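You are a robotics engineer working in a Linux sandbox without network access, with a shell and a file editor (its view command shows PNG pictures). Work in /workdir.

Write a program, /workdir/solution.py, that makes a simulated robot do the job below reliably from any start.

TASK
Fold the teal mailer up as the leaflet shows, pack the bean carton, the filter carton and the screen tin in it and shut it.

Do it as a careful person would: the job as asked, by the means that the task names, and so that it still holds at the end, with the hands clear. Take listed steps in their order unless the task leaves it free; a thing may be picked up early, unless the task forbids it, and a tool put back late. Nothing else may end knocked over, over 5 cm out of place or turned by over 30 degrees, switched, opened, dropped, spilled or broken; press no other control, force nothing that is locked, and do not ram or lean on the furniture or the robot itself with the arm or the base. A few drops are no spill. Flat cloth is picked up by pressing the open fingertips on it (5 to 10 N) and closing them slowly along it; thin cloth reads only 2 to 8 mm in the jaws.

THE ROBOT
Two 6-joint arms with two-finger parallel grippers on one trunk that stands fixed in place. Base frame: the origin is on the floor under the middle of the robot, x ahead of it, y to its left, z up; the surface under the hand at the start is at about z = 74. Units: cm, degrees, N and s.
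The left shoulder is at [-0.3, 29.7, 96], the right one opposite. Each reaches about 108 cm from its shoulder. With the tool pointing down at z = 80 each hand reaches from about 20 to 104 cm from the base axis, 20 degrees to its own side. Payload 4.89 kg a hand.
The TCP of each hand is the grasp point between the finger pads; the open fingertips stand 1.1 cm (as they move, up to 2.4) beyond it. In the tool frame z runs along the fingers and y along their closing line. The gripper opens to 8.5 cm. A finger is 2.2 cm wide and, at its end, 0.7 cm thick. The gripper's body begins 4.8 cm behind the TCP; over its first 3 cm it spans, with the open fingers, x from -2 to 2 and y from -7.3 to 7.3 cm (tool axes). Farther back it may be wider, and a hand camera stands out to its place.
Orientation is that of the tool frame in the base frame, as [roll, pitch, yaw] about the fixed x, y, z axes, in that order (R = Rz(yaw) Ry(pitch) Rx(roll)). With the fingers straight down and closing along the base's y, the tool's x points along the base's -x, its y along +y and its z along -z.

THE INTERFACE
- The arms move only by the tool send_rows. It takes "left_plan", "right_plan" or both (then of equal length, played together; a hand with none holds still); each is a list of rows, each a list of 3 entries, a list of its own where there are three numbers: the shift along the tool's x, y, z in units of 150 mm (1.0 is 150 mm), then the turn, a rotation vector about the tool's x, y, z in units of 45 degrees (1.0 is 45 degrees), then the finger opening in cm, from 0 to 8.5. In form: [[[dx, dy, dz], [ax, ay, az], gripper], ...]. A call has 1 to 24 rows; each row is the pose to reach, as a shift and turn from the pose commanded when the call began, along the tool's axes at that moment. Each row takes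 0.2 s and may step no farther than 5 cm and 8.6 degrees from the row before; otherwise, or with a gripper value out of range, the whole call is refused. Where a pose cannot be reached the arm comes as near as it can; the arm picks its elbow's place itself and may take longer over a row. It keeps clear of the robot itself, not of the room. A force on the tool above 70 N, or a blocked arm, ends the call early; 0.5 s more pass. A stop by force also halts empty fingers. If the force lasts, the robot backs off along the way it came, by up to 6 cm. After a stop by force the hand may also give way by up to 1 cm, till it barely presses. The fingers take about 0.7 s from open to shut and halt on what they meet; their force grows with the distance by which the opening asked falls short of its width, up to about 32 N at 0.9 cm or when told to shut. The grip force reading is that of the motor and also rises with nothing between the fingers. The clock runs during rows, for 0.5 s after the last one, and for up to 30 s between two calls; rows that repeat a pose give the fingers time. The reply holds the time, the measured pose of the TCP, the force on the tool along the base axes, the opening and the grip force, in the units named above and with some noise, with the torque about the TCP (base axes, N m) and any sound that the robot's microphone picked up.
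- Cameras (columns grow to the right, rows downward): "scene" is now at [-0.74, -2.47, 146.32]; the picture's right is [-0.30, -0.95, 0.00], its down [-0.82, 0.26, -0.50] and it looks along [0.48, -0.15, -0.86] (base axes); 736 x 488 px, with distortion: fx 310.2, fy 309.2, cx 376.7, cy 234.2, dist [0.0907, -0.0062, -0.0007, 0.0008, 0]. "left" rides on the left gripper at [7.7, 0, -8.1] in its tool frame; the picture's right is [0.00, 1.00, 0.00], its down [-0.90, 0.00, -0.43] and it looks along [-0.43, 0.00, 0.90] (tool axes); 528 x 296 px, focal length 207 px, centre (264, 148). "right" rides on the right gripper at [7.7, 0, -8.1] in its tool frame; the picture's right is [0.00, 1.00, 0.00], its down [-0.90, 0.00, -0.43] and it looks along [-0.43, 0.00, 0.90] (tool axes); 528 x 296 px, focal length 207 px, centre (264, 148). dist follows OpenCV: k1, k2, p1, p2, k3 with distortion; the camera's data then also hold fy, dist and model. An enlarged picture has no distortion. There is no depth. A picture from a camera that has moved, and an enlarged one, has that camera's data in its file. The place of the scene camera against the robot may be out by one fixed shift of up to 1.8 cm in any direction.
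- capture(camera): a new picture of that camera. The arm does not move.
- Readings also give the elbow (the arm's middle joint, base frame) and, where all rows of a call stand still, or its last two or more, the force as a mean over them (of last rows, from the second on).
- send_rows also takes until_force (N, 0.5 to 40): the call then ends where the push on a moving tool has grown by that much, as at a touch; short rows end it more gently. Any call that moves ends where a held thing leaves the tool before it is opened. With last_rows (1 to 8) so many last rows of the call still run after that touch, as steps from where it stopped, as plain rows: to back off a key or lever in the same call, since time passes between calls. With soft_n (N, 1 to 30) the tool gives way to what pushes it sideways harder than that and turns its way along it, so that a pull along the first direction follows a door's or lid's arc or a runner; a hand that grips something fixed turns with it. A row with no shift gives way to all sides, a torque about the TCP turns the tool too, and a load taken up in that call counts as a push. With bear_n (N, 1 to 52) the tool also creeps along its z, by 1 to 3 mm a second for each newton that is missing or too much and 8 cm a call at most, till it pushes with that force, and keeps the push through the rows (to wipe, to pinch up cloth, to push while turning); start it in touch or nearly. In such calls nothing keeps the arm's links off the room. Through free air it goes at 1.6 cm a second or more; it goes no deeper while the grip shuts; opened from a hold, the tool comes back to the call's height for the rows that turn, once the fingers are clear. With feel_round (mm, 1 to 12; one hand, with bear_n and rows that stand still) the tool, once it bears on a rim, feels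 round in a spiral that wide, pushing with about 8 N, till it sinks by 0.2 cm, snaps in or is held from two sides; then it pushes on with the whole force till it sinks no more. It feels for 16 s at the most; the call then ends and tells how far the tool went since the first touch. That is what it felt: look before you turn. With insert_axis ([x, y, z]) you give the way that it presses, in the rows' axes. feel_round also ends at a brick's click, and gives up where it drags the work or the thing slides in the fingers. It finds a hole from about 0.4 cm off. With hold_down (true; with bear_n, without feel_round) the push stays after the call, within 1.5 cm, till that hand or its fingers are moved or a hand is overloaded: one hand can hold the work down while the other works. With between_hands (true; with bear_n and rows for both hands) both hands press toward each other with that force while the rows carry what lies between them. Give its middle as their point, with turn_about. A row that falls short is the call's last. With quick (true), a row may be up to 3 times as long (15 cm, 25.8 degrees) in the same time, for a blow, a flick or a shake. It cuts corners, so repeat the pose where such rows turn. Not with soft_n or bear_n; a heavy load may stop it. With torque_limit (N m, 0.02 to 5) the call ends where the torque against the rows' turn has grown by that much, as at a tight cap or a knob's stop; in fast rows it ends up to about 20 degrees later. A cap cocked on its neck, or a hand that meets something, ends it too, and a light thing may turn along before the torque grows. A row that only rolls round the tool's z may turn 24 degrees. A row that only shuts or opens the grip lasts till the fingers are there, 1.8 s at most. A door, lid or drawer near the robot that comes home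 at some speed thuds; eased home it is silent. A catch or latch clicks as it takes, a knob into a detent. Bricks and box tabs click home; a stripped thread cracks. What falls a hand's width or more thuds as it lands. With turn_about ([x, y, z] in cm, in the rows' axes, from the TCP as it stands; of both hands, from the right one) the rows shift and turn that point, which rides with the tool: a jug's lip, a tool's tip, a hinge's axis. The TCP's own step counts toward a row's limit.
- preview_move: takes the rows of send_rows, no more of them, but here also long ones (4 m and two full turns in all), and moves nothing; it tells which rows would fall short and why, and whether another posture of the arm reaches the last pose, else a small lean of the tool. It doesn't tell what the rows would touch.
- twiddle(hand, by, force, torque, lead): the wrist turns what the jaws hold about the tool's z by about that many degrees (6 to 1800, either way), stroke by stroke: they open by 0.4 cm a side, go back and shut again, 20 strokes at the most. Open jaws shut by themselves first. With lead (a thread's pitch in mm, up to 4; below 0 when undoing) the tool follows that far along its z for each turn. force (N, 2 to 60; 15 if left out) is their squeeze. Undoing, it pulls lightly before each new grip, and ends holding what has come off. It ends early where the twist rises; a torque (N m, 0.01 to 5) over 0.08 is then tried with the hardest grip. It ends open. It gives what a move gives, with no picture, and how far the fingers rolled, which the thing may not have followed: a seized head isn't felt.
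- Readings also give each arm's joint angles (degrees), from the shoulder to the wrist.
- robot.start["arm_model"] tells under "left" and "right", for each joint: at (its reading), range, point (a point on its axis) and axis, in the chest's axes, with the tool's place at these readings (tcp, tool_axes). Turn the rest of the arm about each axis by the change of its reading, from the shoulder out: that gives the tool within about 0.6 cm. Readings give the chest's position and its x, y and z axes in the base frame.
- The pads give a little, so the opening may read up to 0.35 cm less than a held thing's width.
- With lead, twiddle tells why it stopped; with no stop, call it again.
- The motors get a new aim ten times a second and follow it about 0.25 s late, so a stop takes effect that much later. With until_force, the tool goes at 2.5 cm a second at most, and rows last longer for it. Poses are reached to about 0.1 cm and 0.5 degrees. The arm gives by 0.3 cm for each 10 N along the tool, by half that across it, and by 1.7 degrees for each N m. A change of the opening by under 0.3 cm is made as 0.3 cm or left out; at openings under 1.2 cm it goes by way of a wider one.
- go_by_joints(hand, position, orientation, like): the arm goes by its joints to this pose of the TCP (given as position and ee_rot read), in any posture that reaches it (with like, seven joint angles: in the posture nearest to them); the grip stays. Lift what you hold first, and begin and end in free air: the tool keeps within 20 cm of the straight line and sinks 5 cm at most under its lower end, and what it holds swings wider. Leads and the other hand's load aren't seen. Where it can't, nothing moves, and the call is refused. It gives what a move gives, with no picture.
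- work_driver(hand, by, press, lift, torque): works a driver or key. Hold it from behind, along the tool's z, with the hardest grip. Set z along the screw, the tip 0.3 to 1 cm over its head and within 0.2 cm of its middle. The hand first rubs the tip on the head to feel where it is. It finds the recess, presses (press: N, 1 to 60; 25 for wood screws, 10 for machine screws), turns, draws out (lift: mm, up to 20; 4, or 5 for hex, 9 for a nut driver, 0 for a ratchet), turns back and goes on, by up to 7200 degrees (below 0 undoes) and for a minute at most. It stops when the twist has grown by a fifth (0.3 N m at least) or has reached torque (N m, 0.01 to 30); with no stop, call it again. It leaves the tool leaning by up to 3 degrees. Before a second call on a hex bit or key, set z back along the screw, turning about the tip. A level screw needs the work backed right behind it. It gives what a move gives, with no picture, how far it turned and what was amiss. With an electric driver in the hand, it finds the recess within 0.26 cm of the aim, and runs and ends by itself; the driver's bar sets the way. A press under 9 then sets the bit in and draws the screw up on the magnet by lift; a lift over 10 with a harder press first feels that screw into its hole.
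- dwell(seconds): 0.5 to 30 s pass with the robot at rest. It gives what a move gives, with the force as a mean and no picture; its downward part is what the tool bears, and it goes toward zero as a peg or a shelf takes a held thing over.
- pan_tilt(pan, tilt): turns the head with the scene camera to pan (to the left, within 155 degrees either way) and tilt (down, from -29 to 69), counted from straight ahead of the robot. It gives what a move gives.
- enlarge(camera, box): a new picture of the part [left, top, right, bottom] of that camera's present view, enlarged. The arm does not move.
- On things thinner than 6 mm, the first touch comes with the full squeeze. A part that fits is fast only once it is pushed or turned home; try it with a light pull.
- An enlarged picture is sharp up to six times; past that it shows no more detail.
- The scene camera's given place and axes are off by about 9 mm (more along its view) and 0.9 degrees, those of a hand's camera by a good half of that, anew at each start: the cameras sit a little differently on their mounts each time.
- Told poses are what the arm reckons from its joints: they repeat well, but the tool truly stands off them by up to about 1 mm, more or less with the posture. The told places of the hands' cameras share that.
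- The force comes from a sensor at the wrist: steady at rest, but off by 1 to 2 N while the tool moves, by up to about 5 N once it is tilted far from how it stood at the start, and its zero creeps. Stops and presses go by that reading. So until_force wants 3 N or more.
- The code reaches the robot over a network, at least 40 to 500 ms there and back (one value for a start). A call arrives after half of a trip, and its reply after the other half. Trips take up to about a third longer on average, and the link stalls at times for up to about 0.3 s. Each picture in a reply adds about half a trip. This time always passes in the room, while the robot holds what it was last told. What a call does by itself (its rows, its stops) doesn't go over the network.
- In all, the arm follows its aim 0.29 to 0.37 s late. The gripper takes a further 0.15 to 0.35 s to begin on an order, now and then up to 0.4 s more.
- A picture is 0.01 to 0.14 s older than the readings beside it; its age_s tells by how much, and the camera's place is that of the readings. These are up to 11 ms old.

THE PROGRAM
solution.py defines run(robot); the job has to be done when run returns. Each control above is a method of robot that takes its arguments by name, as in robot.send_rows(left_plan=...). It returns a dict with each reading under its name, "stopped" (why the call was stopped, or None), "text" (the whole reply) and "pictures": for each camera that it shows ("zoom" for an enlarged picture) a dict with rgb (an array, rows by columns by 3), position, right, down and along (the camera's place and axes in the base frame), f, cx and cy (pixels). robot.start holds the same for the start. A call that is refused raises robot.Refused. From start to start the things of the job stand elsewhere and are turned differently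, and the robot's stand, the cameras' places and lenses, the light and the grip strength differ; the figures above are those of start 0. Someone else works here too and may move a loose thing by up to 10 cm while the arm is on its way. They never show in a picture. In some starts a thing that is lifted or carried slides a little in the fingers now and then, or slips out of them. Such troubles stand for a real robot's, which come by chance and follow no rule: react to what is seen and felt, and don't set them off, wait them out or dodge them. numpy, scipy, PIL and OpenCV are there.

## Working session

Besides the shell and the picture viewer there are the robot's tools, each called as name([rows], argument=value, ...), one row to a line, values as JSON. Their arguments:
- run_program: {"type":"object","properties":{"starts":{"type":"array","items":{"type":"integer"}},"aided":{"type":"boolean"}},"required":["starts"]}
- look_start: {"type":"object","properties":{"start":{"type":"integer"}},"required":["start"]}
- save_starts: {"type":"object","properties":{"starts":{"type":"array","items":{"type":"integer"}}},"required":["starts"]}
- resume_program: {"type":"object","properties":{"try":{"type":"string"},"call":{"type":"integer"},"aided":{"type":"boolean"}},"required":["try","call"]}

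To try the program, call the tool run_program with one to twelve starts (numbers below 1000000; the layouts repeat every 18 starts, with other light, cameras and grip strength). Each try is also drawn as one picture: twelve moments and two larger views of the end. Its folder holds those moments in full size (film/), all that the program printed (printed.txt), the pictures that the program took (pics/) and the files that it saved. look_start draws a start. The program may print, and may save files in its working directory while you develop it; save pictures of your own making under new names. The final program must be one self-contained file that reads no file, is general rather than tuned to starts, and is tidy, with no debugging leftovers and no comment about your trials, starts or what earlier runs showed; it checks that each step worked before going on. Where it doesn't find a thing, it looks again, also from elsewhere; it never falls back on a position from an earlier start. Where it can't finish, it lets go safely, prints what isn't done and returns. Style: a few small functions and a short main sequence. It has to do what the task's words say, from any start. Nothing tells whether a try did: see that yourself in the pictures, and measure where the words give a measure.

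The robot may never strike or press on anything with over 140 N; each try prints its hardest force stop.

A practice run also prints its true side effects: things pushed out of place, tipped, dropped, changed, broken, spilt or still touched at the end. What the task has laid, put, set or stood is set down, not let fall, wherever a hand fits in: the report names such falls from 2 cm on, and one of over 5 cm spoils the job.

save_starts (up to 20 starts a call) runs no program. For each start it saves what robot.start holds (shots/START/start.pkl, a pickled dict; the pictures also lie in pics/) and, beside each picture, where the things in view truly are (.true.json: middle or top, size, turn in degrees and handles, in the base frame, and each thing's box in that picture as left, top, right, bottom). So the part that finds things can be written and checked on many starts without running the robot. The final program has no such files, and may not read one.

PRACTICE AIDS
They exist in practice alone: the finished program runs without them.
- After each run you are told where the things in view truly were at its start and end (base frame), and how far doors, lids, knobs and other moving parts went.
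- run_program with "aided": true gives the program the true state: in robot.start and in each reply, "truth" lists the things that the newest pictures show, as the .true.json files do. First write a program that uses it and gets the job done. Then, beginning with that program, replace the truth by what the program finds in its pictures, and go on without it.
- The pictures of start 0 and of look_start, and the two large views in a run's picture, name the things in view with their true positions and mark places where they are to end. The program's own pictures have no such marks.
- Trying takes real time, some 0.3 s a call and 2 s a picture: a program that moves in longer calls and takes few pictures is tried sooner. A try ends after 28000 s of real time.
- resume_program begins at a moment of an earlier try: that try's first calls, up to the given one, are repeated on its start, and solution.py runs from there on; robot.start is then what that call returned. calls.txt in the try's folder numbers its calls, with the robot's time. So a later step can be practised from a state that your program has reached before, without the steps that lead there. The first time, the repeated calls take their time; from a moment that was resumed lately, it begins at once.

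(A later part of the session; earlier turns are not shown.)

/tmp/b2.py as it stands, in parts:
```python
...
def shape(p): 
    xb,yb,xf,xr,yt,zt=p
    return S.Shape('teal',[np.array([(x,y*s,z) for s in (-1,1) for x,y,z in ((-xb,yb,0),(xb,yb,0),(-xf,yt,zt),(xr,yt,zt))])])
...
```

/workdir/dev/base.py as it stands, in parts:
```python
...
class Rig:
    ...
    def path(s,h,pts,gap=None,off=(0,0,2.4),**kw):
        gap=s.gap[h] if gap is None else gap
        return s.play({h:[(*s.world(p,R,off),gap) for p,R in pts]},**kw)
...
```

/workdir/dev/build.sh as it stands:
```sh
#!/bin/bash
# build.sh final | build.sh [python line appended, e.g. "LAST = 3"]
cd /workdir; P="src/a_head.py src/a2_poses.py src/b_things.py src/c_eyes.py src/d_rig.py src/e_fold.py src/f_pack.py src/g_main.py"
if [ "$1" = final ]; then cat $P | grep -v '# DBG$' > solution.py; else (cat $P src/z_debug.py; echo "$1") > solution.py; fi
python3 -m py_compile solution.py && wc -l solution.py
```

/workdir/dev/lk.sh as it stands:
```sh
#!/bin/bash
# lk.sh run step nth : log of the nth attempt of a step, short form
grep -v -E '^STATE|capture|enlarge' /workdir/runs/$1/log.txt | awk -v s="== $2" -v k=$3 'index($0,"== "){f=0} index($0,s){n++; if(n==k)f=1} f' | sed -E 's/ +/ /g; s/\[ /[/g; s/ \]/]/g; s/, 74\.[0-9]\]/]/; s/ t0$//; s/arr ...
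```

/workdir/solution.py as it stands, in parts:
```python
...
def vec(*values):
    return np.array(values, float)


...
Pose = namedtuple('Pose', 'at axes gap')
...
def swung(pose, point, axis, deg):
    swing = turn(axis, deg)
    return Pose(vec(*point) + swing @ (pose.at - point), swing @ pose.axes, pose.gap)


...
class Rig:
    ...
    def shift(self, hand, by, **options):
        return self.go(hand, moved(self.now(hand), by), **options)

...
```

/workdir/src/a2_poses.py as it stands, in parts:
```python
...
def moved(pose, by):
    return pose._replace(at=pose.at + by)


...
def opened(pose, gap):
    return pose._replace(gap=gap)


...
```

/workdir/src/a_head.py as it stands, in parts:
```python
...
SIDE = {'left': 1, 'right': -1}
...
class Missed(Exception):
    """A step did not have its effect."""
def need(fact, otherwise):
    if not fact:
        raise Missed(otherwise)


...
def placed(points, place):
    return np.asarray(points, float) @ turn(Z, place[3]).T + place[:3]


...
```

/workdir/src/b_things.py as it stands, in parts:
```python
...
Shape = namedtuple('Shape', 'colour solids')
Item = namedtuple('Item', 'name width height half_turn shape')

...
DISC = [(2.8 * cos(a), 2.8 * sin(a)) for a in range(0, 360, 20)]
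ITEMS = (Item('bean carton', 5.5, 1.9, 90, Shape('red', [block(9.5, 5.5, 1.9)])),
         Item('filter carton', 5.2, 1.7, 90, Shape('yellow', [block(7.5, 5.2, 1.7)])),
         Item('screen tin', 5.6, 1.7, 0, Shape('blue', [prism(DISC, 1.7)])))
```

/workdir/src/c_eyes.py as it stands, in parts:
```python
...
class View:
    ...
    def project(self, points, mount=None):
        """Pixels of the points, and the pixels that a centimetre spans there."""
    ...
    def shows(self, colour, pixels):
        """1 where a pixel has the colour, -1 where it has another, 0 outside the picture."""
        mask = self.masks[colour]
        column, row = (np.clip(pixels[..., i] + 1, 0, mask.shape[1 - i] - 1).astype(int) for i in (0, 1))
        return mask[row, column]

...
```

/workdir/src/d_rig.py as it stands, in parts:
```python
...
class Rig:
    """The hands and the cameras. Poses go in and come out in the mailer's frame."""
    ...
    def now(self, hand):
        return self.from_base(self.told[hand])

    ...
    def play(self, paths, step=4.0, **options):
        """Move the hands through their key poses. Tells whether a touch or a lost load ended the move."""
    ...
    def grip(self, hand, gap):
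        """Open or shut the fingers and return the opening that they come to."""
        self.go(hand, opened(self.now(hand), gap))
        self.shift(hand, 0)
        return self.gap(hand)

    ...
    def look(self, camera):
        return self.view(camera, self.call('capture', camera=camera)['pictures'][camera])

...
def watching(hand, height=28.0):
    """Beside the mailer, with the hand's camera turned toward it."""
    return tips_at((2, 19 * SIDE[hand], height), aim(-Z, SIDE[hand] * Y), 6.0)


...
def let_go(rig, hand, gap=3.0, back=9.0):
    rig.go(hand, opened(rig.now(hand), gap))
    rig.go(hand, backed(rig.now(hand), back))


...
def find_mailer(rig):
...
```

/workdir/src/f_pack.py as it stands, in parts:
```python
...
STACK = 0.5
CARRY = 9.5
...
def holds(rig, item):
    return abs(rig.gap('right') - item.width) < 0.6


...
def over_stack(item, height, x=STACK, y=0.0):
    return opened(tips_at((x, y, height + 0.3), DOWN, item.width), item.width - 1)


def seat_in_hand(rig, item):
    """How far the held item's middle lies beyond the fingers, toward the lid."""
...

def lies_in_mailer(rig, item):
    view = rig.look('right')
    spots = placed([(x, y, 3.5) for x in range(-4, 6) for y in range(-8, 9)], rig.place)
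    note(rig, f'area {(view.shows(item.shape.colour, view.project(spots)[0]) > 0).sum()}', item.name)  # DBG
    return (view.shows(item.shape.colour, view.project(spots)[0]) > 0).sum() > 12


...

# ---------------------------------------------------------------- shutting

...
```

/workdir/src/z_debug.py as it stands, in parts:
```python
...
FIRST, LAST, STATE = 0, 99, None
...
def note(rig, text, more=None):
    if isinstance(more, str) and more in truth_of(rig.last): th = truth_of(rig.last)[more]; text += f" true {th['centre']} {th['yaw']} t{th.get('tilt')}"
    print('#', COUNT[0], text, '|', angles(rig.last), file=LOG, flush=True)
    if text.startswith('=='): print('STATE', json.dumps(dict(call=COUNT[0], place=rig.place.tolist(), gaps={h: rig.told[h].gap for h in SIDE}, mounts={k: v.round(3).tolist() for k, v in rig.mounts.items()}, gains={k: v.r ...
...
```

```bash
cd /workdir; grep MISSED runs/060_*/log.txt | cut -c1-100; dev/lk.sh 060_start77 "pack filter" 1 260 | sed -E 's/\| [a-z]+=.*[0-9]( !!|$)/\1/'; dev/lk.sh 060_start77 "pack filter" 2 130 | grep '^#' | cut -d'|' -f1;  dev/lk.sh 060_start77 "pack screen" 1 130 | grep '^#'| cut -d'|' -f1; dev/lk.sh 060_start77 "pack screen" 2 130 | grep '^#'| cut -d'|' -f1; echo; dev/lk.sh 060_start86 "pack bean" 1 130 | cut -d'|' -f1;  dev/lk.sh 060_start86 "pack bean" 2 130 | grep '^#'| cut -d'|' -f1; for r in runs/060_*; do echo $r r $(grep -cE 'press_tabs:[0-9]+ r ' $r/log.txt) l $(grep -cE 'press_tabs:[0-9]+ l ' $r/log.txt); done
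```

```text
runs/060_start77/log.txt:# 318 MISSED the filter carton slipped out of the fingers | bw=90 fw=90 llw
runs/060_start77/log.txt:# 361 MISSED the fingers missed the screen tin | liw=98 llw=96 low=90 lwt=8
runs/060_start86/log.txt:# 278 MISSED the fingers missed the bean carton | llw=98 low=90 lwt=82 l=-3
# 298 == pack filter carton 
299 pack l [2.05 18.99 28.02] F[-0.5 0.7 0.1] g6.04 r [1.93 -19.04 27.94] F[0.4 -0.1 -0.5] g6.08 
# 302 mailer [55.8 8.31 74. 9.72] seen 157 
303 look_for r [0.08 -25.98 26.05] F[0.9 -0.1 -0.1] g8.5 
# 305 filter carton [54.11 -23.76 74. 80.62] seen 43 true [54.2, -23.9] -99.0 
# 306 crowding [np.int64(0), np.int64(0), np.int64(0)] 
307 pick_up r [-7.11 -31.35 9.74] F[-0.1 -0.1 -0.3] g6.63 
# 309 filter carton [54.1 -23.78 74. 80.1] seen 46 true [54.2, -23.9] -99.0 
310 pick_up r [-7.16 -31.4 5.21] F[1.3 -0.1 0.2] g6.63 
311 pick_up r [-7.13 -31.4 0.73] F[0.6 0.2 0.2] g6.63 
312 pick_up r [-7.12 -31.4 0.42] F[1.3 -0. 0.9] g5.19 
313 pick_up r [-7.12 -31.4 0.42] F[1.2 -0.1 0.6] g5.19 
314 pack r [-4.15 -20.63 9.66] F[0.4 -0.3 -0.1] g4.25  !! ['thud', 'stopped in row 13 (right hand): the held thing left the tool; the commanded pose is now the measured one']
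315 pack r [-4.02 0.03 9.66] F[1. -0.3 0.] g4.25 
316 pack r [-4. -0. 10.43] F[1.2 -0.3 0.] g7.53 
# 317 area 0 true [54.9, -15.1] -152.0 
318 pack r [-3.94 -15.95 13.41] F[0.7 0.7 0.] g7.53 
# 318 MISSED the filter carton slipped out of the fingers 
319 let_go r [-3.95 -16. 13.76] F[0.5 0.1 -0.1] g8.5 
320 let_go r [-4.01 -16.02 22.79] F[0.6 -0.2 0.] g8.5 
321 stand_clear l [2.04 18.99 28.02] F[-0.9 -0.3 -0.3] g6.04 r [2.06 -18.97 27.97] F[0.5 0.6 0.3] g6.04 
# 321 == pack filter carton 
# 325 mailer [55.8 8.32 74. 9.59] seen 161 
# 328 filter carton [54.89 -15.06 74. 28.85] seen 43 true [54.9, -15.1] -152.0 
# 329 crowding [np.int64(0), np.int64(0), np.int64(0)] 
# 332 filter carton [54.84 -15.06 74. 27.36] seen 55 true [54.9, -15.1] -152.0 
# 338 in hand [-0.14 -0.12 -0.04] 0.6 seen 25 true [51.8, 7.6, 84.4] -170.0 
# 345 area 45 true [56.5, 8.4, 77.0] -170.0 
# 346 == pack screen tin 
# 350 mailer [55.84 8.33 74. 9.58] seen 160 
# 353 screen tin [78.64 -19.79 74. -4.3] seen 38 true [78.5, -19.7] -76.0 
# 354 crowding [np.int64(0), np.int64(0), np.int64(0)] 
# 357 screen tin [78.35 -19.76 74. -16.52] seen 46 true [78.5, -19.7] -76.0 
# 361 MISSED the fingers missed the screen tin 
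# 364 == pack screen tin 
# 368 mailer [55.82 8.34 74. 9.66] seen 162 
# 371 screen tin [70.06 -15.12 74. -4.55] seen 42 true [69.9, -15.1] -78.0 
# 372 crowding [np.int64(0), np.int64(0), np.int64(0)] 
# 375 screen tin [69.87 -15.11 74. -17.73] seen 47 true [69.9, -15.1] -78.0 
# 381 in hand [0.11 -0.18 -0.5] 0.5 seen 23 true [51.9, 7.6, 84.2] -78.0 
# 388 area 44 true [56.3, 8.3, 78.7] -77.0 

# 263 == pack bean carton 
264 pack l [2.06 18.95 28.03] F[-1.3 0.6 -0.9] g6.05 r [1.99 -19.07 28.02] F[-0.9 -1. 0.7] g5.99 
# 267 mailer [44.25 11.75 74. 5.87] seen 154 
268 look_for r [0.02 -25.96 26.] F[-0.1 -0.1 0.8] g8.51 
# 270 bean carton [69.99 -27.28 74. -39.51] seen 51 true [70.0, -27.3] 140.0 
# 271 crowding [np.int64(1), np.int64(2), np.int64(0)] 
272 pick_up r [20.57 -40.4 9.56] F[0.1 -0.7 0.1] g6.91 
# 274 bean carton [70. -27.3 74. -39.81] seen 67 true [70.0, -27.3] 140.0 
275 pick_up r [20.56 -40.37 5.15] F[-1.3 -0.7 0.4] g6.91 
276 pick_up r [20.54 -40.39 0.62] F[-0.7 -0.8 0.5] g6.91 
277 pick_up r [20.54 -40.4 0.09] F[-0.8 -1. 0.5] g4.48 
278 pick_up r [20.54 -40.4 0.09] F[-0.8 -1. 0.5] g4.48 
# 278 MISSED the fingers missed the bean carton 
279 let_go r [20.54 -40.39 0.51] F[-0.6 -1.1 0.4] g6.52 
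280 let_go r [20.59 -40.4 9.5] F[-1. -0.6 0.2] g6.52 
281 stand_clear l [2.04 19.03 28.01] F[-0.5 0.3 0.4] g6.05 r [2.01 -19.01 27.94] F[-1.1 -0.8 -0.3] g5.99 
# 281 == pack bean carton 
# 285 mailer [44.26 11.76 74. 5.95] seen 156 
# 288 bean carton [78.58 -30.41 74. -41.52] seen 38 true [78.6, -30.4] 138.0 
# 289 crowding [np.int64(3), np.int64(4), np.int64(3)] 
# 292 bean carton [78.61 -30.41 74. -41.65] seen 67 true [78.6, -30.4] 138.0 
# 298 in hand [0.2 0.06 -0.14] 0.2 seen 27 true [40.3, 11.4, 84.6] -174.0 
# 305 area 36 true [44.6, 11.9, 75.2] -174.0 
runs/060_start72 r 26 l 8
runs/060_start73 r 26 l 11
runs/060_start74 r 26 l 8
runs/060_start75 r 24 l 11
runs/060_start76 r 26 l 8
runs/060_start77 r 50 l 11
runs/060_start80 r 10 l 8
runs/060_start82 r 11 l 11
runs/060_start83 r 11 l 8
runs/060_start84 r 8 l 8
runs/060_start85 r 8 l 10
runs/060_start86 r 40 l 11
```

```bash
cd /workdir; cat runs/060_start77/printed.txt | tail; ls runs/060_start77; tail -5 runs/060_start77/calls.txt | cut -c1-200; grep -n "left the tool" runs/0{48,53,59,60}*/log.txt | cut -c1-260 | head -20
```

```text
the filter carton slipped out of the fingers: trying again
the fingers missed the screen tin: trying again
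calls.txt
film
film.png
log.txt
pics
printed.txt
solution.py
419 754.0 s enlarge
420 754.5 s capture
421 754.9 s capture
422 755.7 s capture
423 756.2 s capture
runs/048_start1/log.txt:61:50 t132 unpin_floor:503 r [-1.96 -1.53  2.73] F[ 0.6 -0.5 -0.3] g6.93  | bw=79 fw=86 lbe=-12 lfe=-12 l=-33 rbe=-12 rfe=-12 @[45.8, -4.4, 74.1] 18 t0 !! ['stopped in row 1 (right hand): the held thing left the tool; the commanded pose
runs/048_start12/log.txt:61:50 t123 unpin_floor:503 r [-1.92 -1.59  2.72] F[-0.  -0.3  0.8] g6.92  | bw=79 fw=86 lbe=-13 lfe=-10 l=-33 rbe=-13 rfe=-10 @[52.1, 4.1, 74.1] 4 t0 !! ['stopped in row 1 (right hand): the held thing left the tool; the commanded pose 
runs/048_start13/log.txt:61:50 t116 unpin_floor:503 r [-1.71 -1.52  2.05] F[ 0.4  0.2 -1.6] g6.08  | bw=80 fw=86 lbe=-13 lfe=-11 l=-31 rbe=-13 rfe=-11 @[41.0, 25.9, 74.1] -15 t0 !! ['stopped in row 1 (right hand): the held thing left the tool; the commanded po
runs/048_start13/log.txt:194:165 t338 close_strip:727 l [-3.2   8.65  3.69] F[0.5 2.  1.9] g2.83  | fw=88 lbe=90 lfe=90 liw=53 low=90 lwt=99 rbe=90 rfe=90 riw=100 row=90 rwt=80 @[45.5, 27.1, 74.2] -8 t0 !! ['stopped in row 1 (left hand): the held thing left th
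runs/048_start2/log.txt:61:50 t112 unpin_floor:503 r [-1.92 -1.54  2.64] F[-0.2 -1.5  0.1] g6.92  | bw=79 fw=86 lbe=-13 lfe=-10 l=-34 rbe=-13 rfe=-10 @[34.7, 18.7, 74.1] 16 t0 !! ['stopped in row 1 (right hand): the held thing left the tool; the commanded pose
runs/048_start2/log.txt:148:123 t266 close_strip:727 r [-3.02 -8.42  4.18] F[ 0.4 -0.3  2.3] g3.65  | bw=91 fw=87 l=-26 rbe=90 rfe=89 riw=42 row=89 rwt=98 @[45.5, 24.1, 74.1] 12 t0 !! ['stopped in row 1 (right hand): the held thing left the tool; the commanded
runs/048_start5/log.txt:61:50 t128 unpin_floor:503 r [-1.88 -1.53  2.57] F[ 0.1 -0.2  0.7] g7.0  | bw=80 fw=87 lbe=-14 lfe=-12 l=-34 rbe=-14 rfe=-12 @[56.6, 9.0, 74.1] 28 t0 !! ['stopped in row 1 (right hand): the held thing left the tool; the commanded pose i
runs/048_start7/log.txt:61:50 t108 unpin_floor:503 r [-1.88 -1.49  2.4 ] F[-0.1 -0.2  0.8] g6.08  | bw=79 fw=86 lbe=-14 lfe=-10 l=-33 rbe=-14 rfe=-10 @[38.1, 20.3, 74.1] 8 t0 !! ['stopped in row 1 (right hand): the held thing left the tool; the commanded pose 
runs/053_start15/log.txt:61:49 t94 fold_front:588 r [-5.3  -5.2   5.32] F[-0.9  0.3  0.6] g4.89  | fw=109 lfe=-13 rfe=-13 @[42.9, 11.9, 74.1] -10 t0 !! ['stopped in row 3 (right hand): the held thing left the tool; the commanded pose is now the measured one']
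runs/053_start15/log.txt:89:73 t148 unpin_floor:504 r [-1.89 -1.53  2.61] F[-0.5 -0.7 -0.7] g6.89  | bw=79 fw=87 lbe=-13 lfe=-13 l=-33 rbe=-13 rfe=-13 @[42.8, 12.0, 74.1] -9 t0 !! ['stopped in row 1 (right hand): the held thing left the tool; the commanded pos
runs/053_start16/log.txt:61:50 t122 unpin_floor:504 r [-1.79 -1.61  2.19] F[ 1.1 -0.3 -0.7] g6.93  | bw=79 fw=86 lbe=-13 lfe=-12 l=-34 rbe=-13 rfe=-12 @[40.8, 27.5, 74.1] 4 t0 !! ['stopped in row 1 (right hand): the held thing left the tool; the commanded pose
runs/053_start16/log.txt:196:166 t368 close_strip:728 r [-3.03 -8.55  4.06] F[ 0.   0.2 -0.9] g3.63  | bw=91 fw=87 l=-27 rbe=89 rfe=89 riw=95 row=87 rwt=50 @[43.7, 26.4, 74.2] 5 t0 !! ['stopped in row 1 (right hand): the held thing left the tool; the commanded
runs/053_start16/log.txt:501:425 t792 shut_lid:1003 l [-1.56  1.97 12.7 ] F[0.7 0.  0.6] g4.0  | fw=90 llw=96 lwt=80 l=44 rbe=90 rfe=90 riw=105 rlw=96 row=90 rwt=75 tf=114 @[43.6, 26.6, 74.1] 5 t0 !! ['stopped in row 3 (left hand): the held thing left the tool
runs/053_start17/log.txt:61:50 t115 unpin_floor:504 r [-1.84 -1.54  2.48] F[-0.7 -0.8  0.2] g6.84  | bw=79 fw=86 lbe=-12 lfe=-12 l=-34 rbe=-12 rfe=-12 @[42.6, 2.3, 74.1] 9 t0 !! ['stopped in row 1 (right hand): the held thing left the tool; the commanded pose 
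runs/053_start42/log.txt:61:50 t121 unpin_floor:504 r [-1.88 -1.61  2.61] F[0.  0.4 0.7] g6.99  | bw=79 fw=86 lbe=-13 lfe=-11 l=-33 rbe=-13 rfe=-11 @[45.6, 12.1, 74.1] -12 t0 !! ['stopped in row 1 (right hand): the held thing left the tool; the commanded pose 
runs/053_start44/log.txt:61:50 t110 unpin_floor:504 r [-1.92 -1.57  2.47] F[ 0.6  0.1 -1.1] g6.93  | bw=79 fw=86 lbe=-12 lfe=-10 l=-33 rbe=-12 rfe=-10 @[43.9, 18.3, 74.1] 4 t0 !! ['stopped in row 1 (right hand): the held thing left the tool; the commanded pose
runs/053_start45/log.txt:61:50 t119 unpin_floor:504 r [-1.91 -1.58  2.39] F[ 0.  -0.6 -0.8] g6.04  | bw=79 fw=86 lbe=-13 lfe=-11 l=-33 rbe=-13 rfe=-11 @[36.9, 11.6, 74.1] 9 t0 !! ['stopped in row 1 (right hand): the held thing left the tool; the commanded pose
runs/053_start45/log.txt:149:124 t283 close_strip:728 r [-3.24 -8.88  3.6 ] F[0.1 0.3 3.4] g2.68  | bw=91 fw=87 l=-25 rbe=90 rfe=90 riw=57 row=89 rwt=98 @[45.7, 15.9, 74.1] 10 t0 !! ['stopped in row 1 (right hand): the held thing left the tool; the commanded p
runs/053_start45/log.txt:197:167 t358 close_strip:728 r [-3.2  -8.45  4.05] F[-1.  -0.1  1.2] g3.6  | bw=91 fw=87 l=-27 rbe=89 rfe=89 riw=100 row=87 rwt=45 @[44.1, 15.0, 74.1] 10 t0 !! ['stopped in row 1 (right hand): the held thing left the tool; the commande
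runs/053_start46/log.txt:34:27 t58 fold_front:588 r [-5.35 -5.37  5.31] F[-1.6  0.4 -1. ] g4.93  | fw=108 lfe=-12 rfe=-12 @[45.3, 8.0, 74.1] 19 t0 !! ['stopped in row 3 (right hand): the held thing left the tool; the commanded pose is now the measured one']
```

```bash
cd /workdir; cp -r src dev/src_060; python3 - <<'EOF'
p='src/f_pack.py'; s=open(p).read()
a=s.index('def lies_in_mailer'); b=s.index('# ---------------------------------------------------------------- shutting')
s=s[:a]+'''def lower_onto_stack(rig, item):
    """Tells whether the item has come to rest below the rim, still in the fingers."""
    x = STACK - seat_in_hand(rig, item)
    rig.go('right', over_stack(item, CARRY, x))
    rig.go('right', over_stack(item, -0.5, x), until_force=4)
    return holds(rig, item) and rig.now('right').at[2] < over_stack(item, 7 - item.height).at[2]


def spot_in_mailer(rig, item):
    """Look down into the mailer: the middle of what is seen of the item there, or None."""
    rig.go('right', opened(over_stack(item, CARRY + 2, STACK - 1), 7.5))
    view, spots = rig.look('right'), np.array([(x, y, 3.5) for x in range(-5, 6) for y in range(-8, 9)])
    seen = spots[view.shows(item.shape.colour, view.project(placed(spots, rig.place))[0]) > 0]
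    note(rig, f'area {len(seen)} {seen.mean(0) if len(seen) else None}', item.name)  # DBG
    return seen.mean(0) if len(seen) > 8 else None


def fish_out(rig, item):
    """Grasp the item if it has fallen into the mailer. Tells whether the fingers hold it."""
    spot = spot_in_mailer(rig, item)
    if spot is not None:
        x, y = np.clip(spot[:2], (-3.5, -1.2), (2, 1.2))
        rig.go('right', opened(over_stack(item, CARRY, x, y), 8.5))
        rig.go('right', opened(over_stack(item, item.level, x, y), 8.5), until_force=5)
        rig.grip('right', item.width - 1)
    return holds(rig, item)


def pack(rig, item):
    """Lay the item on the stack in the middle of the mailer, clear of the wings and the tuck flap."""
    rig.play({hand: [watching(hand)] for hand in SIDE})
    find_mailer(rig)
    pick_up(rig, item)
    picked = rig.now('right')
    way = [moved(picked, CARRY * Z), *[over_stack(item, CARRY, x, y) for x, y in ((-13, -20), (-13, 0), (STACK - 1, 0))]]
    rig.go('right', *way)
    if holds(rig, item) and lower_onto_stack(rig, item):
        rig.grip('right', item.width + 1.2)
    elif holds(rig, item) or fish_out(rig, item):
        rig.go('right', *[moved(pose, 5 * Z) for pose in way[::-1]], moved(picked, 6 * Z))
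        rig.go('right', picked, until_force=4)
        raise Missed(f'the {item.name} did not lie flat in the mailer')
    packed = spot_in_mailer(rig, item) is not None
    rig.go('right', *[opened(over_stack(item, CARRY + 3, -5, y), 7.5) for y in (0, -16)])
    need(packed, f'the {item.name} slipped out of the fingers')


'''+s[b:]
open(p,'w').write(s)
p='src/b_things.py'; s=open(p).read()
s=s.replace("Item = namedtuple('Item', 'name width height half_turn shape')","Item = namedtuple('Item', 'name width height level half_turn shape')  # level: where its underside lies in the stack")
s=s.replace("5.5, 1.9, 90,","5.5, 1.9, 0.3, 90,").replace("5.2, 1.7, 90,","5.2, 1.7, 2.2, 90,").replace("5.6, 1.7, 0, Shape","5.6, 1.7, 3.9, 0, Shape")
open(p,'w').write(s)
EOF
cat > dev/dbuild.py <<'EOF'
# dbuild.py run x_bean x_filter x_tin : resume at the first pack step; the fingers let each item fall once at that x ('-' = no fall)
import sys,json,subprocess
run=sys.argv[1]; xs=[None if a=='-' else float(a) for a in sys.argv[2:5]]
lines=open(f'/workdir/runs/{run}/log.txt').read().split('\n')
i=[k for k,l in enumerate(lines) if '== pack bean' in l][0]; st=json.loads(lines[i+1][6:])
subprocess.run(['/workdir/dev/build.sh',f'''FIRST=10; STATE={st}; DROP=dict(zip([i.name for i in ITEMS],{xs}))
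_go = Rig.go; CUR = [None]; _pick = pick_up
def pick_up(rig, item):
    _pick(rig, item); CUR[0] = item
def go(self, hand, *keys, **o):
    item = CUR[0]; CUR[0] = None
    if item and DROP.get(item.name) is not None:
        x = DROP.pop(item.name); _go(self, hand, *keys[:-1], over_stack(item, CARRY, x)); self.grip(hand, item.width + 1); self.grip(hand, item.width - 1); self.look('right')
        note(self, 'DROPPED', item.name); keys = keys[-1:]
    return _go(self, hand, *keys, **o)
Rig.go = go
'''])
print(run,'call',st['call'])
EOF
python3 dev/dbuild.py 060_start84 -4 -4.5 -4.5
```

```text
1118 solution.py
060_start84 call 227
```

resume_program(try="060_start84", call=227, aided=true)

```text
start 84: the program ran to its end; ended at 601 s after 106 calls; force stops 0; side effects: gift filters was dropped, not set down; filter carton was let fall 6 cm into its place; picture: runs/061_start84/film.png
truly, at the start (base frame, cm): teal mailer middle [52.1, 4.2, 74.1], turned -87.0 degrees; bean carton middle [39.0, -19.2, 74.9], turned -98.0 degrees; teal mailer inside top [52.5, 4.2, 74.3], turned -87.0 degrees; filter carton middle [69.1, -28.7, 74.8], turned -165.0 degrees; screen tin middle [54.0, -29.8, 74.8], turned -68.0 degrees; coffee flask middle [55.1, -38.6, 77.9], turned -90.0 degrees; teal mailer left back ear middle [60.8, 16.8, 74.1], turned to 0.0 degrees (shut 90.0, open 0.0); flask funnel middle [45.1, -38.6, 74.8], turned -90.0 degrees; teal mailer left lid wing middle [70.3, 16.7, 74.1], turned to 0.0 degrees (shut 90.0, open 0.0); brew glass middle [65.1, -38.5, 79.0], turned -90.0 degrees; teal mailer back wall middle [61.6, 4.7, 74.1], turned to -0.0 degrees (shut 90.0, open 0.0); tank lid middle [45.1, -48.1, 74.8], turned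 -90.0 degrees; teal mailer left outer wall middle [51.3, 17.6, 74.1], turned to -0.0 degrees (shut 90.0, open 0.0); teal mailer lid middle [71.0, 5.3, 74.1], turned to -0.0 degrees (shut 90.0, open 0.0); teal mailer left wall top middle [51.0, 21.6, 74.1], turned to 0.0 degrees (shut 90.0, open 0.0); water tank middle [65.1, -47.7, 79.6], turned -90.0 degrees
truly, at the end (base frame, cm): teal mailer middle [51.4, 4.0, 74.1], turned -86.0 degrees; bean carton middle [72.9, -27.9, 74.9], turned 12.0 degrees; teal mailer inside top [51.8, 4.0, 74.3], turned -86.0 degrees; filter carton middle [46.5, 3.6, 78.0], turned 4.0 degrees; screen tin middle [54.0, -29.8, 74.8], turned -68.0 degrees; teal mailer left lid wing middle [57.6, 12.7, 87.7], turned to 97.8 degrees (shut 90.0, open 0.0); teal mailer right lid wing middle [58.7, -4.0, 87.7], turned to 95.6 degrees (shut 90.0, open 0.0); teal mailer tuck flap middle [61.5, 4.6, 93.8], turned to 69.3 degrees (shut 90.0, open 0.0); teal mailer left wall top middle [50.8, 13.5, 81.5], turned to 81.8 degrees (shut 90.0, open 0.0); teal mailer right wall top middle [52.1, -5.5, 81.5], turned to 81.6 degrees (shut 90.0, open 0.0); teal mailer lid middle [60.4, 4.6, 86.3], turned to -32.4 degrees (shut 90.0, open 0.0); teal mailer left outer wall middle [50.8, 13.8, 77.8], turned to 89.7 degrees (shut 90.0, open 0.0); teal mailer right outer wall middle [52.1, -5.9, 77.8], turned to 89.7 degrees (shut 90.0, open 0.0); teal mailer left inner wall middle [50.8, 13.1, 78.0], turned to 97.6 degrees (shut 90.0, open 0.0); teal mailer right inner wall middle [52.0, -5.1, 78.0], turned to 97.7 degrees (shut 90.0, open 0.0); teal mailer right back ear middle [55.3, -5.3, 77.7], turned to 89.5 degrees (shut 90.0, open 0.0)
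truly, parts that move: teal mailer left back ear turns from 90 (shut) to 0 (open) degrees: 0 at the start, -27.9 to 136.3 on the way, 89.5 at the end; teal mailer left lid wing turns from 90 (shut) to 0 (open) degrees: 0 at the start, -0.1 to 164.9 on the way, 97.8 at the end; teal mailer back wall turns from 90 (shut) to 0 (open) degrees: -0 at the start, -0 to 147 on the way, 89.9 at the end; teal mailer left outer wall turns from 90 (shut) to 0 (open) degrees: -0 at the start, -0 to 90.3 on the way, 89.7 at the end; teal mailer lid turns from 90 (shut) to 0 (open) degrees: -0 at the start, -65.1 to 23.9 on the way, -32.4 at the end; teal mailer left wall top turns from 90 (shut) to 0 (open) degrees: 0 at the start, -0.1 to 99.7 on the way, 81.8 at the end; teal mailer right wall top turns from 90 (shut) to 0 (open) degrees: 0 at the start, -0.1 to 98.8 on the way, 81.6 at the end; teal mailer right inner wall turns from 90 (shut) to 0 (open) degrees: 0 at the start, -0.1 to 100.2 on the way, 97.7 at the end
the filter carton did not lie flat in the mailer: trying again
the filter carton is not in sight: trying again
The mailer is not packed and shut: the filter carton is not in sight
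```

```bash
cd /workdir; cat > dev/pk.sh <<'EOF'
#!/bin/bash
# pk.sh run : short log of the packing
grep -v -E '^STATE|capture|enlarge|crowding|# [0-9]+ mailer|look_for|stand_clear|pick_up|lid_angle|shut_lid:|bear_down' /workdir/runs/$1/log.txt | sed -n '/== pack/,$p' | sed -E 's/ +/ /g; s/\[ /[/g; s/ \]/]/g; s/ t[0-9]+ / /; s/:[0-9]+ / /; s/\| [a-z]+=[^!]*//; s/ l \[[^]]*\] F[^]]*\] g[0-9.]+//' | cut -c1-${2:-130}
EOF
chmod +x dev/pk.sh; dev/pk.sh 061_start84; ls runs/061_start84/pics | tail -40 | tr '\n' ' '
```

```text
# 228 == pack bean carton 
229 pack r [1.98 -19.01 28.11] F[-0.2 0.2 -0.3] g6.01 
# 235 bean carton [39.01 -18.89 74. 81.36] seen 52 true [39.0, -19.2, 74.9] -98.0 
# 239 bean carton [38.86 -18.91 74. 81.34] seen 54 true [39.0, -19.2, 74.9] -98.0 
244 pack r [-3.98 -0.02 9.67] F[0.7 -0.1 -0.6] g5.41 
245 pack r [-4.03 0.01 9.94] F[-0.2 0. -0.1] g6.53 
246 pack r [-4.03 0. 9.93] F[-0.3 -0.2 -0.3] g6.53 
247 pack r [-4.03 0. 9.53] F[-0.2 -0.1 0.4] g4.52 
248 pack r [-4.03 0. 9.53] F[-0. -0.1 0.5] g4.52 
# 249 DROPPED true [48.0, 3.7, 78.9] -176.0 
250 pack r [-0.48 0.02 9.86] F[0.6 1. 5.4] g4.55 
251 spot_in_mailer r [-0.48 -0.03 12.23] F[0.2 -0.1 -0.8] g7.56 
# 252 area 43 [0.72 -0.28 3.5] true [50.2, 3.8, 79.1] -176.0 
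253 fish_out r [0.72 -0.29 10.55] F[-0.4 0.4 -0.5] g8.51 
254 fish_out r [0.75 -0.27 3.83] F[0.1 -0.3 1.1] g8.51 TOUCH 
255 fish_out r [0.77 -0.22 3.69] F[-0.5 -0.1 6.] g7.42 
256 fish_out r [0.77 -0.23 3.7] F[-0.4 -0.3 6.4] g7.42 
257 spot_in_mailer r [-0.56 -0.06 12.32] F[-0.1 0.1 -0.3] g7.56 
# 258 area 44 [0.68 -0.5 3.5] true [50.1, 3.6, 79.0] -18.0 
259 pack r [-5.15 -16.05 13.36] F[0.1 0.4 0.1] g7.56 
# 259 == pack filter carton 
260 pack r [1.84 -19.03 28.02] F[-0.1 -0.5 -0.3] g6.07 
# 266 filter carton [69.07 -28.68 74. 14.45] seen 55 true [69.1, -28.7, 74.8] -165.0 
# 270 filter carton [68.95 -28.6 74. 14.33] seen 58 true [69.1, -28.7, 74.8] -165.0 
275 pack r [-4.33 -0.07 9.76] F[-0.2 0.1 -0.6] g5.21 
276 pack r [-4.33 -0.08 9.98] F[-0.7 0. -0.4] g6.2 
277 pack r [-4.34 -0.07 9.98] F[-0.3 0. -0.4] g6.2 
278 pack r [-4.34 -0.08 9.6] F[-0.5 -0.1 -0.6] g4.19 
279 pack r [-4.34 -0.08 9.6] F[-0.6 -0.2 -0.5] g4.19 
# 280 DROPPED true [50.4, 3.9, 77.7] 4.0 
281 pack r [-0.34 -0.05 9.63] F[0.4 0.1 0.1] g4.19 
282 spot_in_mailer r [-0.37 -0.05 12.35] F[0. 0.3 -0.1] g7.49 
# 283 area 45 [-0.2 -0.07 3.5] true [50.4, 3.9, 77.7] 4.0 
284 fish_out r [-0.05 -0.07 10.7] F[-0.5 -0.3 0.3] g8.48 
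285 fish_out r [-0.04 -0.09 3.42] F[0.1 0.6 -0.6] g8.48 
286 fish_out r [-0.05 -0.1 2.54] F[-0.2 0.1 0.9] g5.41 
287 fish_out r [-0.05 -0.1 2.54] F[-0.1 0.5 0.6] g5.41 
288 pack r [15.69 -33.57 9.26] F[-0.2 0.1 -0.3] g5.41 
289 pack r [15.7 -33.58 6.39] F[0.2 -0.2 -0.8] g5.41 
290 pack r [15.67 -33.57 2.25] F[-0.2 0. 0.9] g5.41 TOUCH 
# 290 MISSED the filter carton did not lie flat in the mailer 
291 let_go r [15.66 -33.57 2.8] F[-0.3 0. -0.1] g7.49 
292 let_go r [15.64 -33.55 11.75] F[-0. -0.2 -0.4] g7.49 
# 293 == pack filter carton 
294 pack r [2.09 -19.04 28.] F[0. 0.5 -0.5] g6.01 
# 300 filter carton [48.97 4.61 74. -83.93] seen 16 true [46.5, 3.6, 78.0] 4.0 
# 303 filter carton [48.08 3.56 74. 1.94] seen 8 true [46.5, 3.6, 78.0] 4.0 
# 306 filter carton [48.07 3.89 74. 5.17] seen 8 true [46.5, 3.6, 78.0] 4.0 
# 309 filter carton [53.49 3.35 74. -14.16] seen 9 true [46.5, 3.6, 78.0] 4.0 
# 312 filter carton [48.14 7.37 74. -43.68] seen 5 true [46.5, 3.6, 78.0] 4.0 
# 312 MISSED the filter carton is not in sight 
# 313 == pack filter carton 
314 pack r [1.96 -18.98 27.99] F[-0.5 0.6 -0.3] g6.01 
# 320 filter carton [48.96 4.6 74. -83.29] seen 15 true [46.5, 3.6, 78.0] 4.0 
# 323 filter carton [48.07 3.58 74. 1.62] seen 9 true [46.5, 3.6, 78.0] 4.0 
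# 326 filter carton [47.34 12.32 74. -90.5] seen 7 true [46.5, 3.6, 78.0] 4.0 
# 329 filter carton [48.73 4.67 74. -18.76] seen 7 true [46.5, 3.6, 78.0] 4.0 
# 332 filter carton [47.27 6.2 74. -86.95] seen 9 true [46.5, 3.6, 78.0] 4.0 
# 332 MISSED the filter carton is not in sight 
# 333 END 
345_right.json 345_right.png 348_zoom.json 348_zoom.png 349_right.json 349_right.png 351_zoom.json 351_zoom.png 352_right.json 352_right.png 354_zoom.json 354_zoom.png 355_right.json 355_right.png 358_zoom.json 358_zoom.png 359_left.json 359_left.png 360_right.json 360_right.png 362_zoom.json 362_zoom.png 363_right.json 363_right.png 365_zoom.json 365_zoom.png 366_right.json 366_right.png 368_zoom.json 368_zoom.png 369_right.json 369_right.png 371_zoom.json 371_zoom.png 372_right.json 372_right.png 374_zoom.json 374_zoom.png 375_right.json 375_right.png 
```

```bash
cd /workdir; cat dev/mont.py | head -20; ls runs/061_start84/pics/*_right.png | head -20 | xargs -n1 basename | tr '\n' ' '
```

```text
import sys,glob,os
from PIL import Image, ImageDraw
import numpy as np
def mont(files, out, cols=2, scale=1.0, gain=1.0):
    ims=[Image.open(f).convert('RGB') for f in files]
    if gain!=1: ims=[Image.fromarray((255*(np.array(i)/255.)**(1/gain)).astype('uint8')) for i in ims]
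    w=int(max(i.width for i in ims)*scale); h=int(max(i.height for i in ims)*scale)
    W=Image.new('RGB',(w*cols,h*((len(ims)+cols-1)//cols)))
    for k,(i,f) in enumerate(zip(ims,files)):
        s=min(w/i.width,h/i.height)
        i=i.resize((int(i.width*s),int(i.height*s)),Image.LANCZOS)
        ImageDraw.Draw(i).text((3,3),os.path.basename(f),fill=(255,255,0))
        W.paste(i,((k%cols)*w,(k//cols)*h))
    W.save(out)
if __name__=='__main__':
    mont(sys.argv[4:], sys.argv[1], int(sys.argv[2]), float(sys.argv[3]), 1.35)
271_right.png 274_right.png 275_right.png 278_right.png 289_right.png 292_right.png 298_right.png 303_right.png 307_right.png 308_right.png 311_right.png 321_right.png 324_right.png 339_right.png 342_right.png 345_right.png 349_right.png 352_right.png 355_right.png 360_right.png 
```

```bash
cd /workdir/runs/061_start84/pics; python3 /workdir/dev/mont.py /tmp/m.png 2 1.0 289_right.png 292_right.png 298_right.png 321_right.png 324_right.png 345_right.png
```

```text
(no output)
```

View /tmp/m.png

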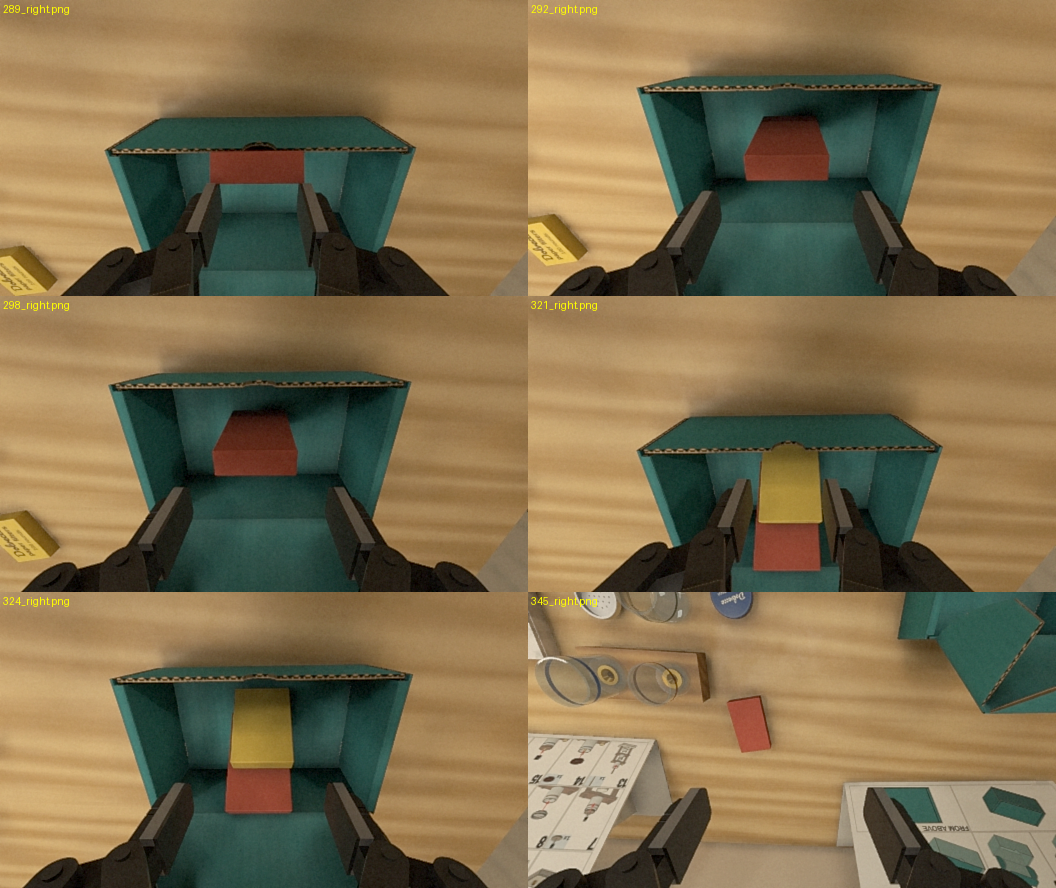

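```bash
cd /workdir; python3 - <<'EOF'
p='src/f_pack.py'; s=open(p).read()
s=s.replace("""        rig.go('right', opened(over_stack(item, item.level, x, y), 8.5), until_force=5)
""","""        if rig.go('right', opened(over_stack(item, item.level, x, y), 8.5), until_force=5):
            rig.shift('right', 2.5 * Z)
""")
s=s.replace("""        rig.go('right', *[moved(pose, 5 * Z) for pose in way[::-1]], moved(picked, 6 * Z))
        rig.go('right', picked, until_force=4)
""","""        leaning = swung(picked, picked.at, picked.axes[:, 1], 25)  # so that an item held on end falls flat
        rig.go('right', *[moved(pose, 6 * Z) for pose in way[::-1]], moved(leaning, 8 * Z))
        rig.go('right', leaning, until_force=4)
""")
open(p,'w').write(s)
EOF
python3 dev/dbuild.py 060_start84 -4 -4.5 -4.5; python3 - <<'EOF'
import sys; sys.path.insert(0,'/workdir'); import os; os.chdir('/tmp')
import solution as S
p=S.Pose(S.vec(0,0,0),S.DOWN,5); q=S.swung(p,p.at,p.axes[:,1],25); print(p.axes, q.axes)
EOF
```

```text
1120 solution.py
060_start84 call 227
[[-1.  0. -0.]
 [ 0.  1. -0.]
 [ 0. -0. -1.]] [[-0.91  0.   -0.42]
 [ 0.    1.    0.  ]
 [ 0.42  0.   -0.91]]
```

resume_program(try="060_start84", call=227, aided=true)

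```text
start 84: the program ran to its end; ended at 562 s after 76 calls; force stops 0; side effects: none; picture: runs/062_start84/film.png
truly, at the start (base frame, cm): teal mailer middle [52.1, 4.2, 74.1], turned -87.0 degrees; bean carton middle [39.0, -19.2, 74.9], turned -98.0 degrees; teal mailer inside top [52.5, 4.2, 74.3], turned -87.0 degrees; filter carton middle [69.1, -28.7, 74.8], turned -165.0 degrees; screen tin middle [54.0, -29.8, 74.8], turned -68.0 degrees; coffee flask middle [55.1, -38.6, 77.9], turned -90.0 degrees; teal mailer left back ear middle [60.8, 16.8, 74.1], turned to 0.0 degrees (shut 90.0, open 0.0); flask funnel middle [45.1, -38.6, 74.8], turned -90.0 degrees; teal mailer left lid wing middle [70.3, 16.7, 74.1], turned to 0.0 degrees (shut 90.0, open 0.0); brew glass middle [65.1, -38.5, 79.0], turned -90.0 degrees; teal mailer back wall middle [61.6, 4.7, 74.1], turned to -0.0 degrees (shut 90.0, open 0.0); tank lid middle [45.1, -48.1, 74.8], turned -90.0 degrees; teal mailer left outer wall middle [51.3, 17.6, 74.1], turned to -0.0 degrees (shut 90.0, open 0.0); teal mailer lid middle [71.0, 5.3, 74.1], turned to -0.0 degrees (shut 90.0, open 0.0); teal mailer left wall top middle [51.0, 21.6, 74.1], turned to 0.0 degrees (shut 90.0, open 0.0); water tank middle [65.1, -47.7, 79.6], turned -90.0 degrees
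truly, at the end (base frame, cm): teal mailer middle [51.4, 3.8, 74.1], turned -86.0 degrees; bean carton middle [38.7, -19.5, 78.7], turned -99.0 degrees; teal mailer inside top [51.8, 3.9, 74.3], turned -86.0 degrees; filter carton middle [69.1, -28.7, 74.8], turned -165.0 degrees; screen tin middle [54.0, -29.8, 74.8], turned -68.0 degrees; teal mailer left lid wing middle [57.5, 12.6, 87.7], turned to 97.8 degrees (shut 90.0, open 0.0); teal mailer right lid wing middle [58.7, -4.1, 87.7], turned to 95.6 degrees (shut 90.0, open 0.0); teal mailer tuck flap middle [61.5, 4.6, 93.8], turned to 69.3 degrees (shut 90.0, open 0.0); teal mailer left wall top middle [50.7, 13.3, 81.5], turned to 81.8 degrees (shut 90.0, open 0.0); teal mailer right wall top middle [52.1, -5.6, 81.5], turned to 81.6 degrees (shut 90.0, open 0.0); teal mailer lid middle [60.4, 4.5, 86.3], turned to -32.5 degrees (shut 90.0, open 0.0); teal mailer left outer wall middle [50.7, 13.7, 77.8], turned to 89.7 degrees (shut 90.0, open 0.0); teal mailer right outer wall middle [52.1, -6.0, 77.8], turned to 89.7 degrees (shut 90.0, open 0.0); teal mailer left inner wall middle [50.7, 13.0, 78.0], turned to 97.6 degrees (shut 90.0, open 0.0); teal mailer right inner wall middle [52.0, -5.3, 78.0], turned to 97.8 degrees (shut 90.0, open 0.0); teal mailer right back ear middle [55.3, -5.4, 77.7], turned to 89.5 degrees (shut 90.0, open 0.0)
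truly, parts that move: teal mailer left back ear turns from 90 (shut) to 0 (open) degrees: 0 at the start, 0 to 89.5 on the way, 89.5 at the end; teal mailer left lid wing turns from 90 (shut) to 0 (open) degrees: 0 at the start, 0 to 97.8 on the way, 97.8 at the end; teal mailer back wall turns from 90 (shut) to 0 (open) degrees: -0 at the start, -0 to 89.9 on the way, 89.9 at the end; teal mailer left outer wall turns from 90 (shut) to 0 (open) degrees: -0 at the start, -0 to 89.7 on the way, 89.7 at the end; teal mailer lid turns from 90 (shut) to 0 (open) degrees: -0 at the start, -32.5 to -0 on the way, -32.5 at the end; teal mailer left wall top turns from 90 (shut) to 0 (open) degrees: 0 at the start, 0 to 81.8 on the way, 81.8 at the end; teal mailer right lid wing turns from 90 (shut) to 0 (open) degrees: 95.7 at the start, 95.6 to 95.7 on the way, 95.6 at the end; teal mailer left front ear turns from 90 (shut) to 0 (open) degrees: 89.5 at the start, 89.5 to 89.5 on the way, 89.5 at the end
the bean carton did not lie flat in the mailer: trying again
the bean carton is not in sight: trying again
The mailer is not packed and shut: the bean carton is not in sight
```

```bash
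cd /workdir; dev/pk.sh 062_start84 | sed -n '10,30p'; cd runs/062_start84/pics; python3 /workdir/dev/mont.py /tmp/m.png 2 1.0 $(ls *_right.png | sed -n '5,8p')
```

```text
# 249 DROPPED true [48.1, 3.7, 78.9] -176.0 
250 pack r [-0.49 -0.01 9.59] F[0.2 -0. -0.7] g4.52 
251 spot_in_mailer r [-0.5 -0.06 12.28] F[0.2 -0.1 -0.9] g7.52 
# 252 area 16 [-4.5 -0.5 3.5] true [48.1, 3.7, 78.9] -176.0 
253 fish_out r [-3.51 -0.55 10.62] F[0. 0.3 0.2] g8.51 
254 fish_out r [-3.44 -0.49 3.53] F[-0.1 0.1 -0.2] g8.51 TOUCH 
255 fish_out r [-3.48 -0.5 6.] F[0.2 0.1 -0.5] g8.51 
256 fish_out r [-3.48 -0.55 5.14] F[0.1 -0. -0.2] g5.41 
257 fish_out r [-3.48 -0.54 5.14] F[-0.2 0.1 0.] g5.41 
258 pack r [-14.06 -22.19 15.74] F[0.1 0.2 -0.8] g5.41 
259 pack r [-14.16 -23.01 8.45] F[-0.9 0.1 -0.6] g5.41 
260 pack r [-14.17 -23.03 5.03] F[-0.7 0.1 0.5] g5.41 TOUCH 
# 260 MISSED the bean carton did not lie flat in the mailer 
261 let_go r [-14.13 -22.82 5.53] F[-0.7 0.1 -0.7] g7.49 
262 let_go r [-13.36 -19.06 13.67] F[-0.6 0. -0.8] g7.49 
# 263 == pack bean carton 
264 pack r [1.94 -19.07 27.99] F[-0.3 0.4 0.] g6.01 
# 270 bean carton [39.97 -21.92 74. -18.55] seen 9 true [38.7, -19.5, 78.7] -99.0 
# 273 bean carton [39.97 -22. 74. -17.96] seen 10 true [38.7, -19.5, 78.7] -99.0 
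# 276 bean carton [40.09 -17.26 74. -7.66] seen 12 true [38.7, -19.5, 78.7] -99.0 
# 279 bean carton [40. -22.03 74. -18.03] seen 10 true [38.7, -19.5, 78.7] -99.0 
```

View /tmp/m.png

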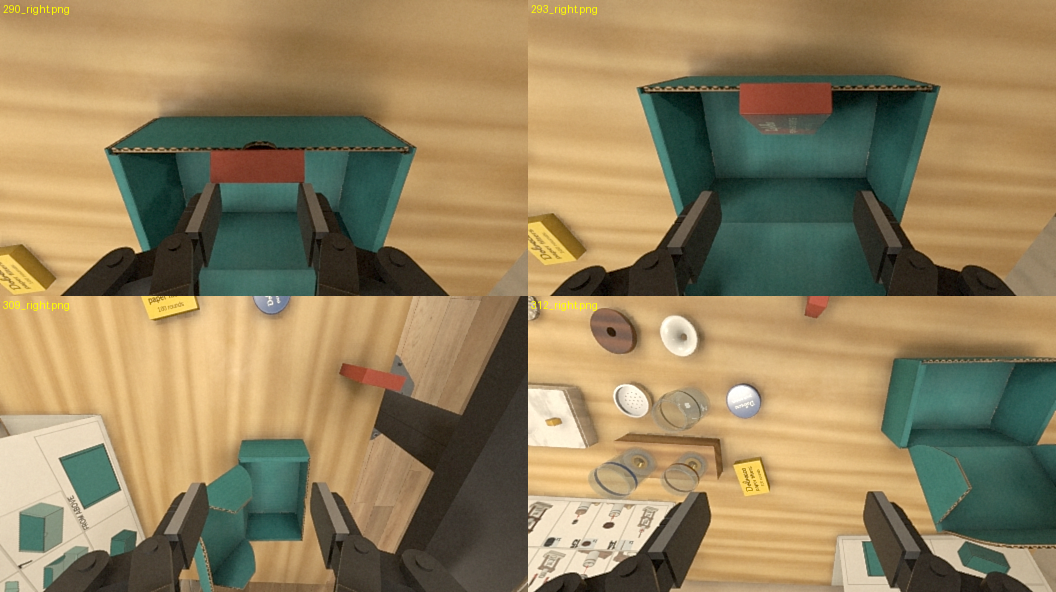

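```bash
cd /workdir; python3 - <<'EOF'
p='src/f_pack.py'; s=open(p).read()
s=s.replace("""        leaning = swung(picked, picked.at, picked.axes[:, 1], 25)  # so that an item held on end falls flat
        rig.go('right', *[moved(pose, 6 * Z) for pose in way[::-1]], moved(leaning, 8 * Z))
        rig.go('right', leaning, until_force=4)
""","""        rig.go('right', *[moved(pose, 6 * Z) for pose in way[::-1]])
        put_back(rig, item, picked)
""")
s=s.replace('''def pack(rig, item):''','''def put_back(rig, item, picked):
    """Set the held item down where it was picked up, and tip it flat if it stands on end."""
    rig.go('right', moved(picked, 7 * Z))
    rig.go('right', picked, until_force=4)
    on_end = rig.now('right').at[2] > picked.at[2] + 1
    let_go(rig, 'right', item.width + 1.4)
    if on_end:
        rig.go('right', *[opened(moved(picked, picked.axes @ vec(x, 0, -up)), 0) for x, up in ((6, 12), (6, 4), (-1.5, 4))], step=2)


def pack(rig, item):''')
open(p,'w').write(s)
EOF
python3 dev/dbuild.py 060_start84 -4 -4.5 -4.5
```

```text
1129 solution.py
060_start84 call 227
```

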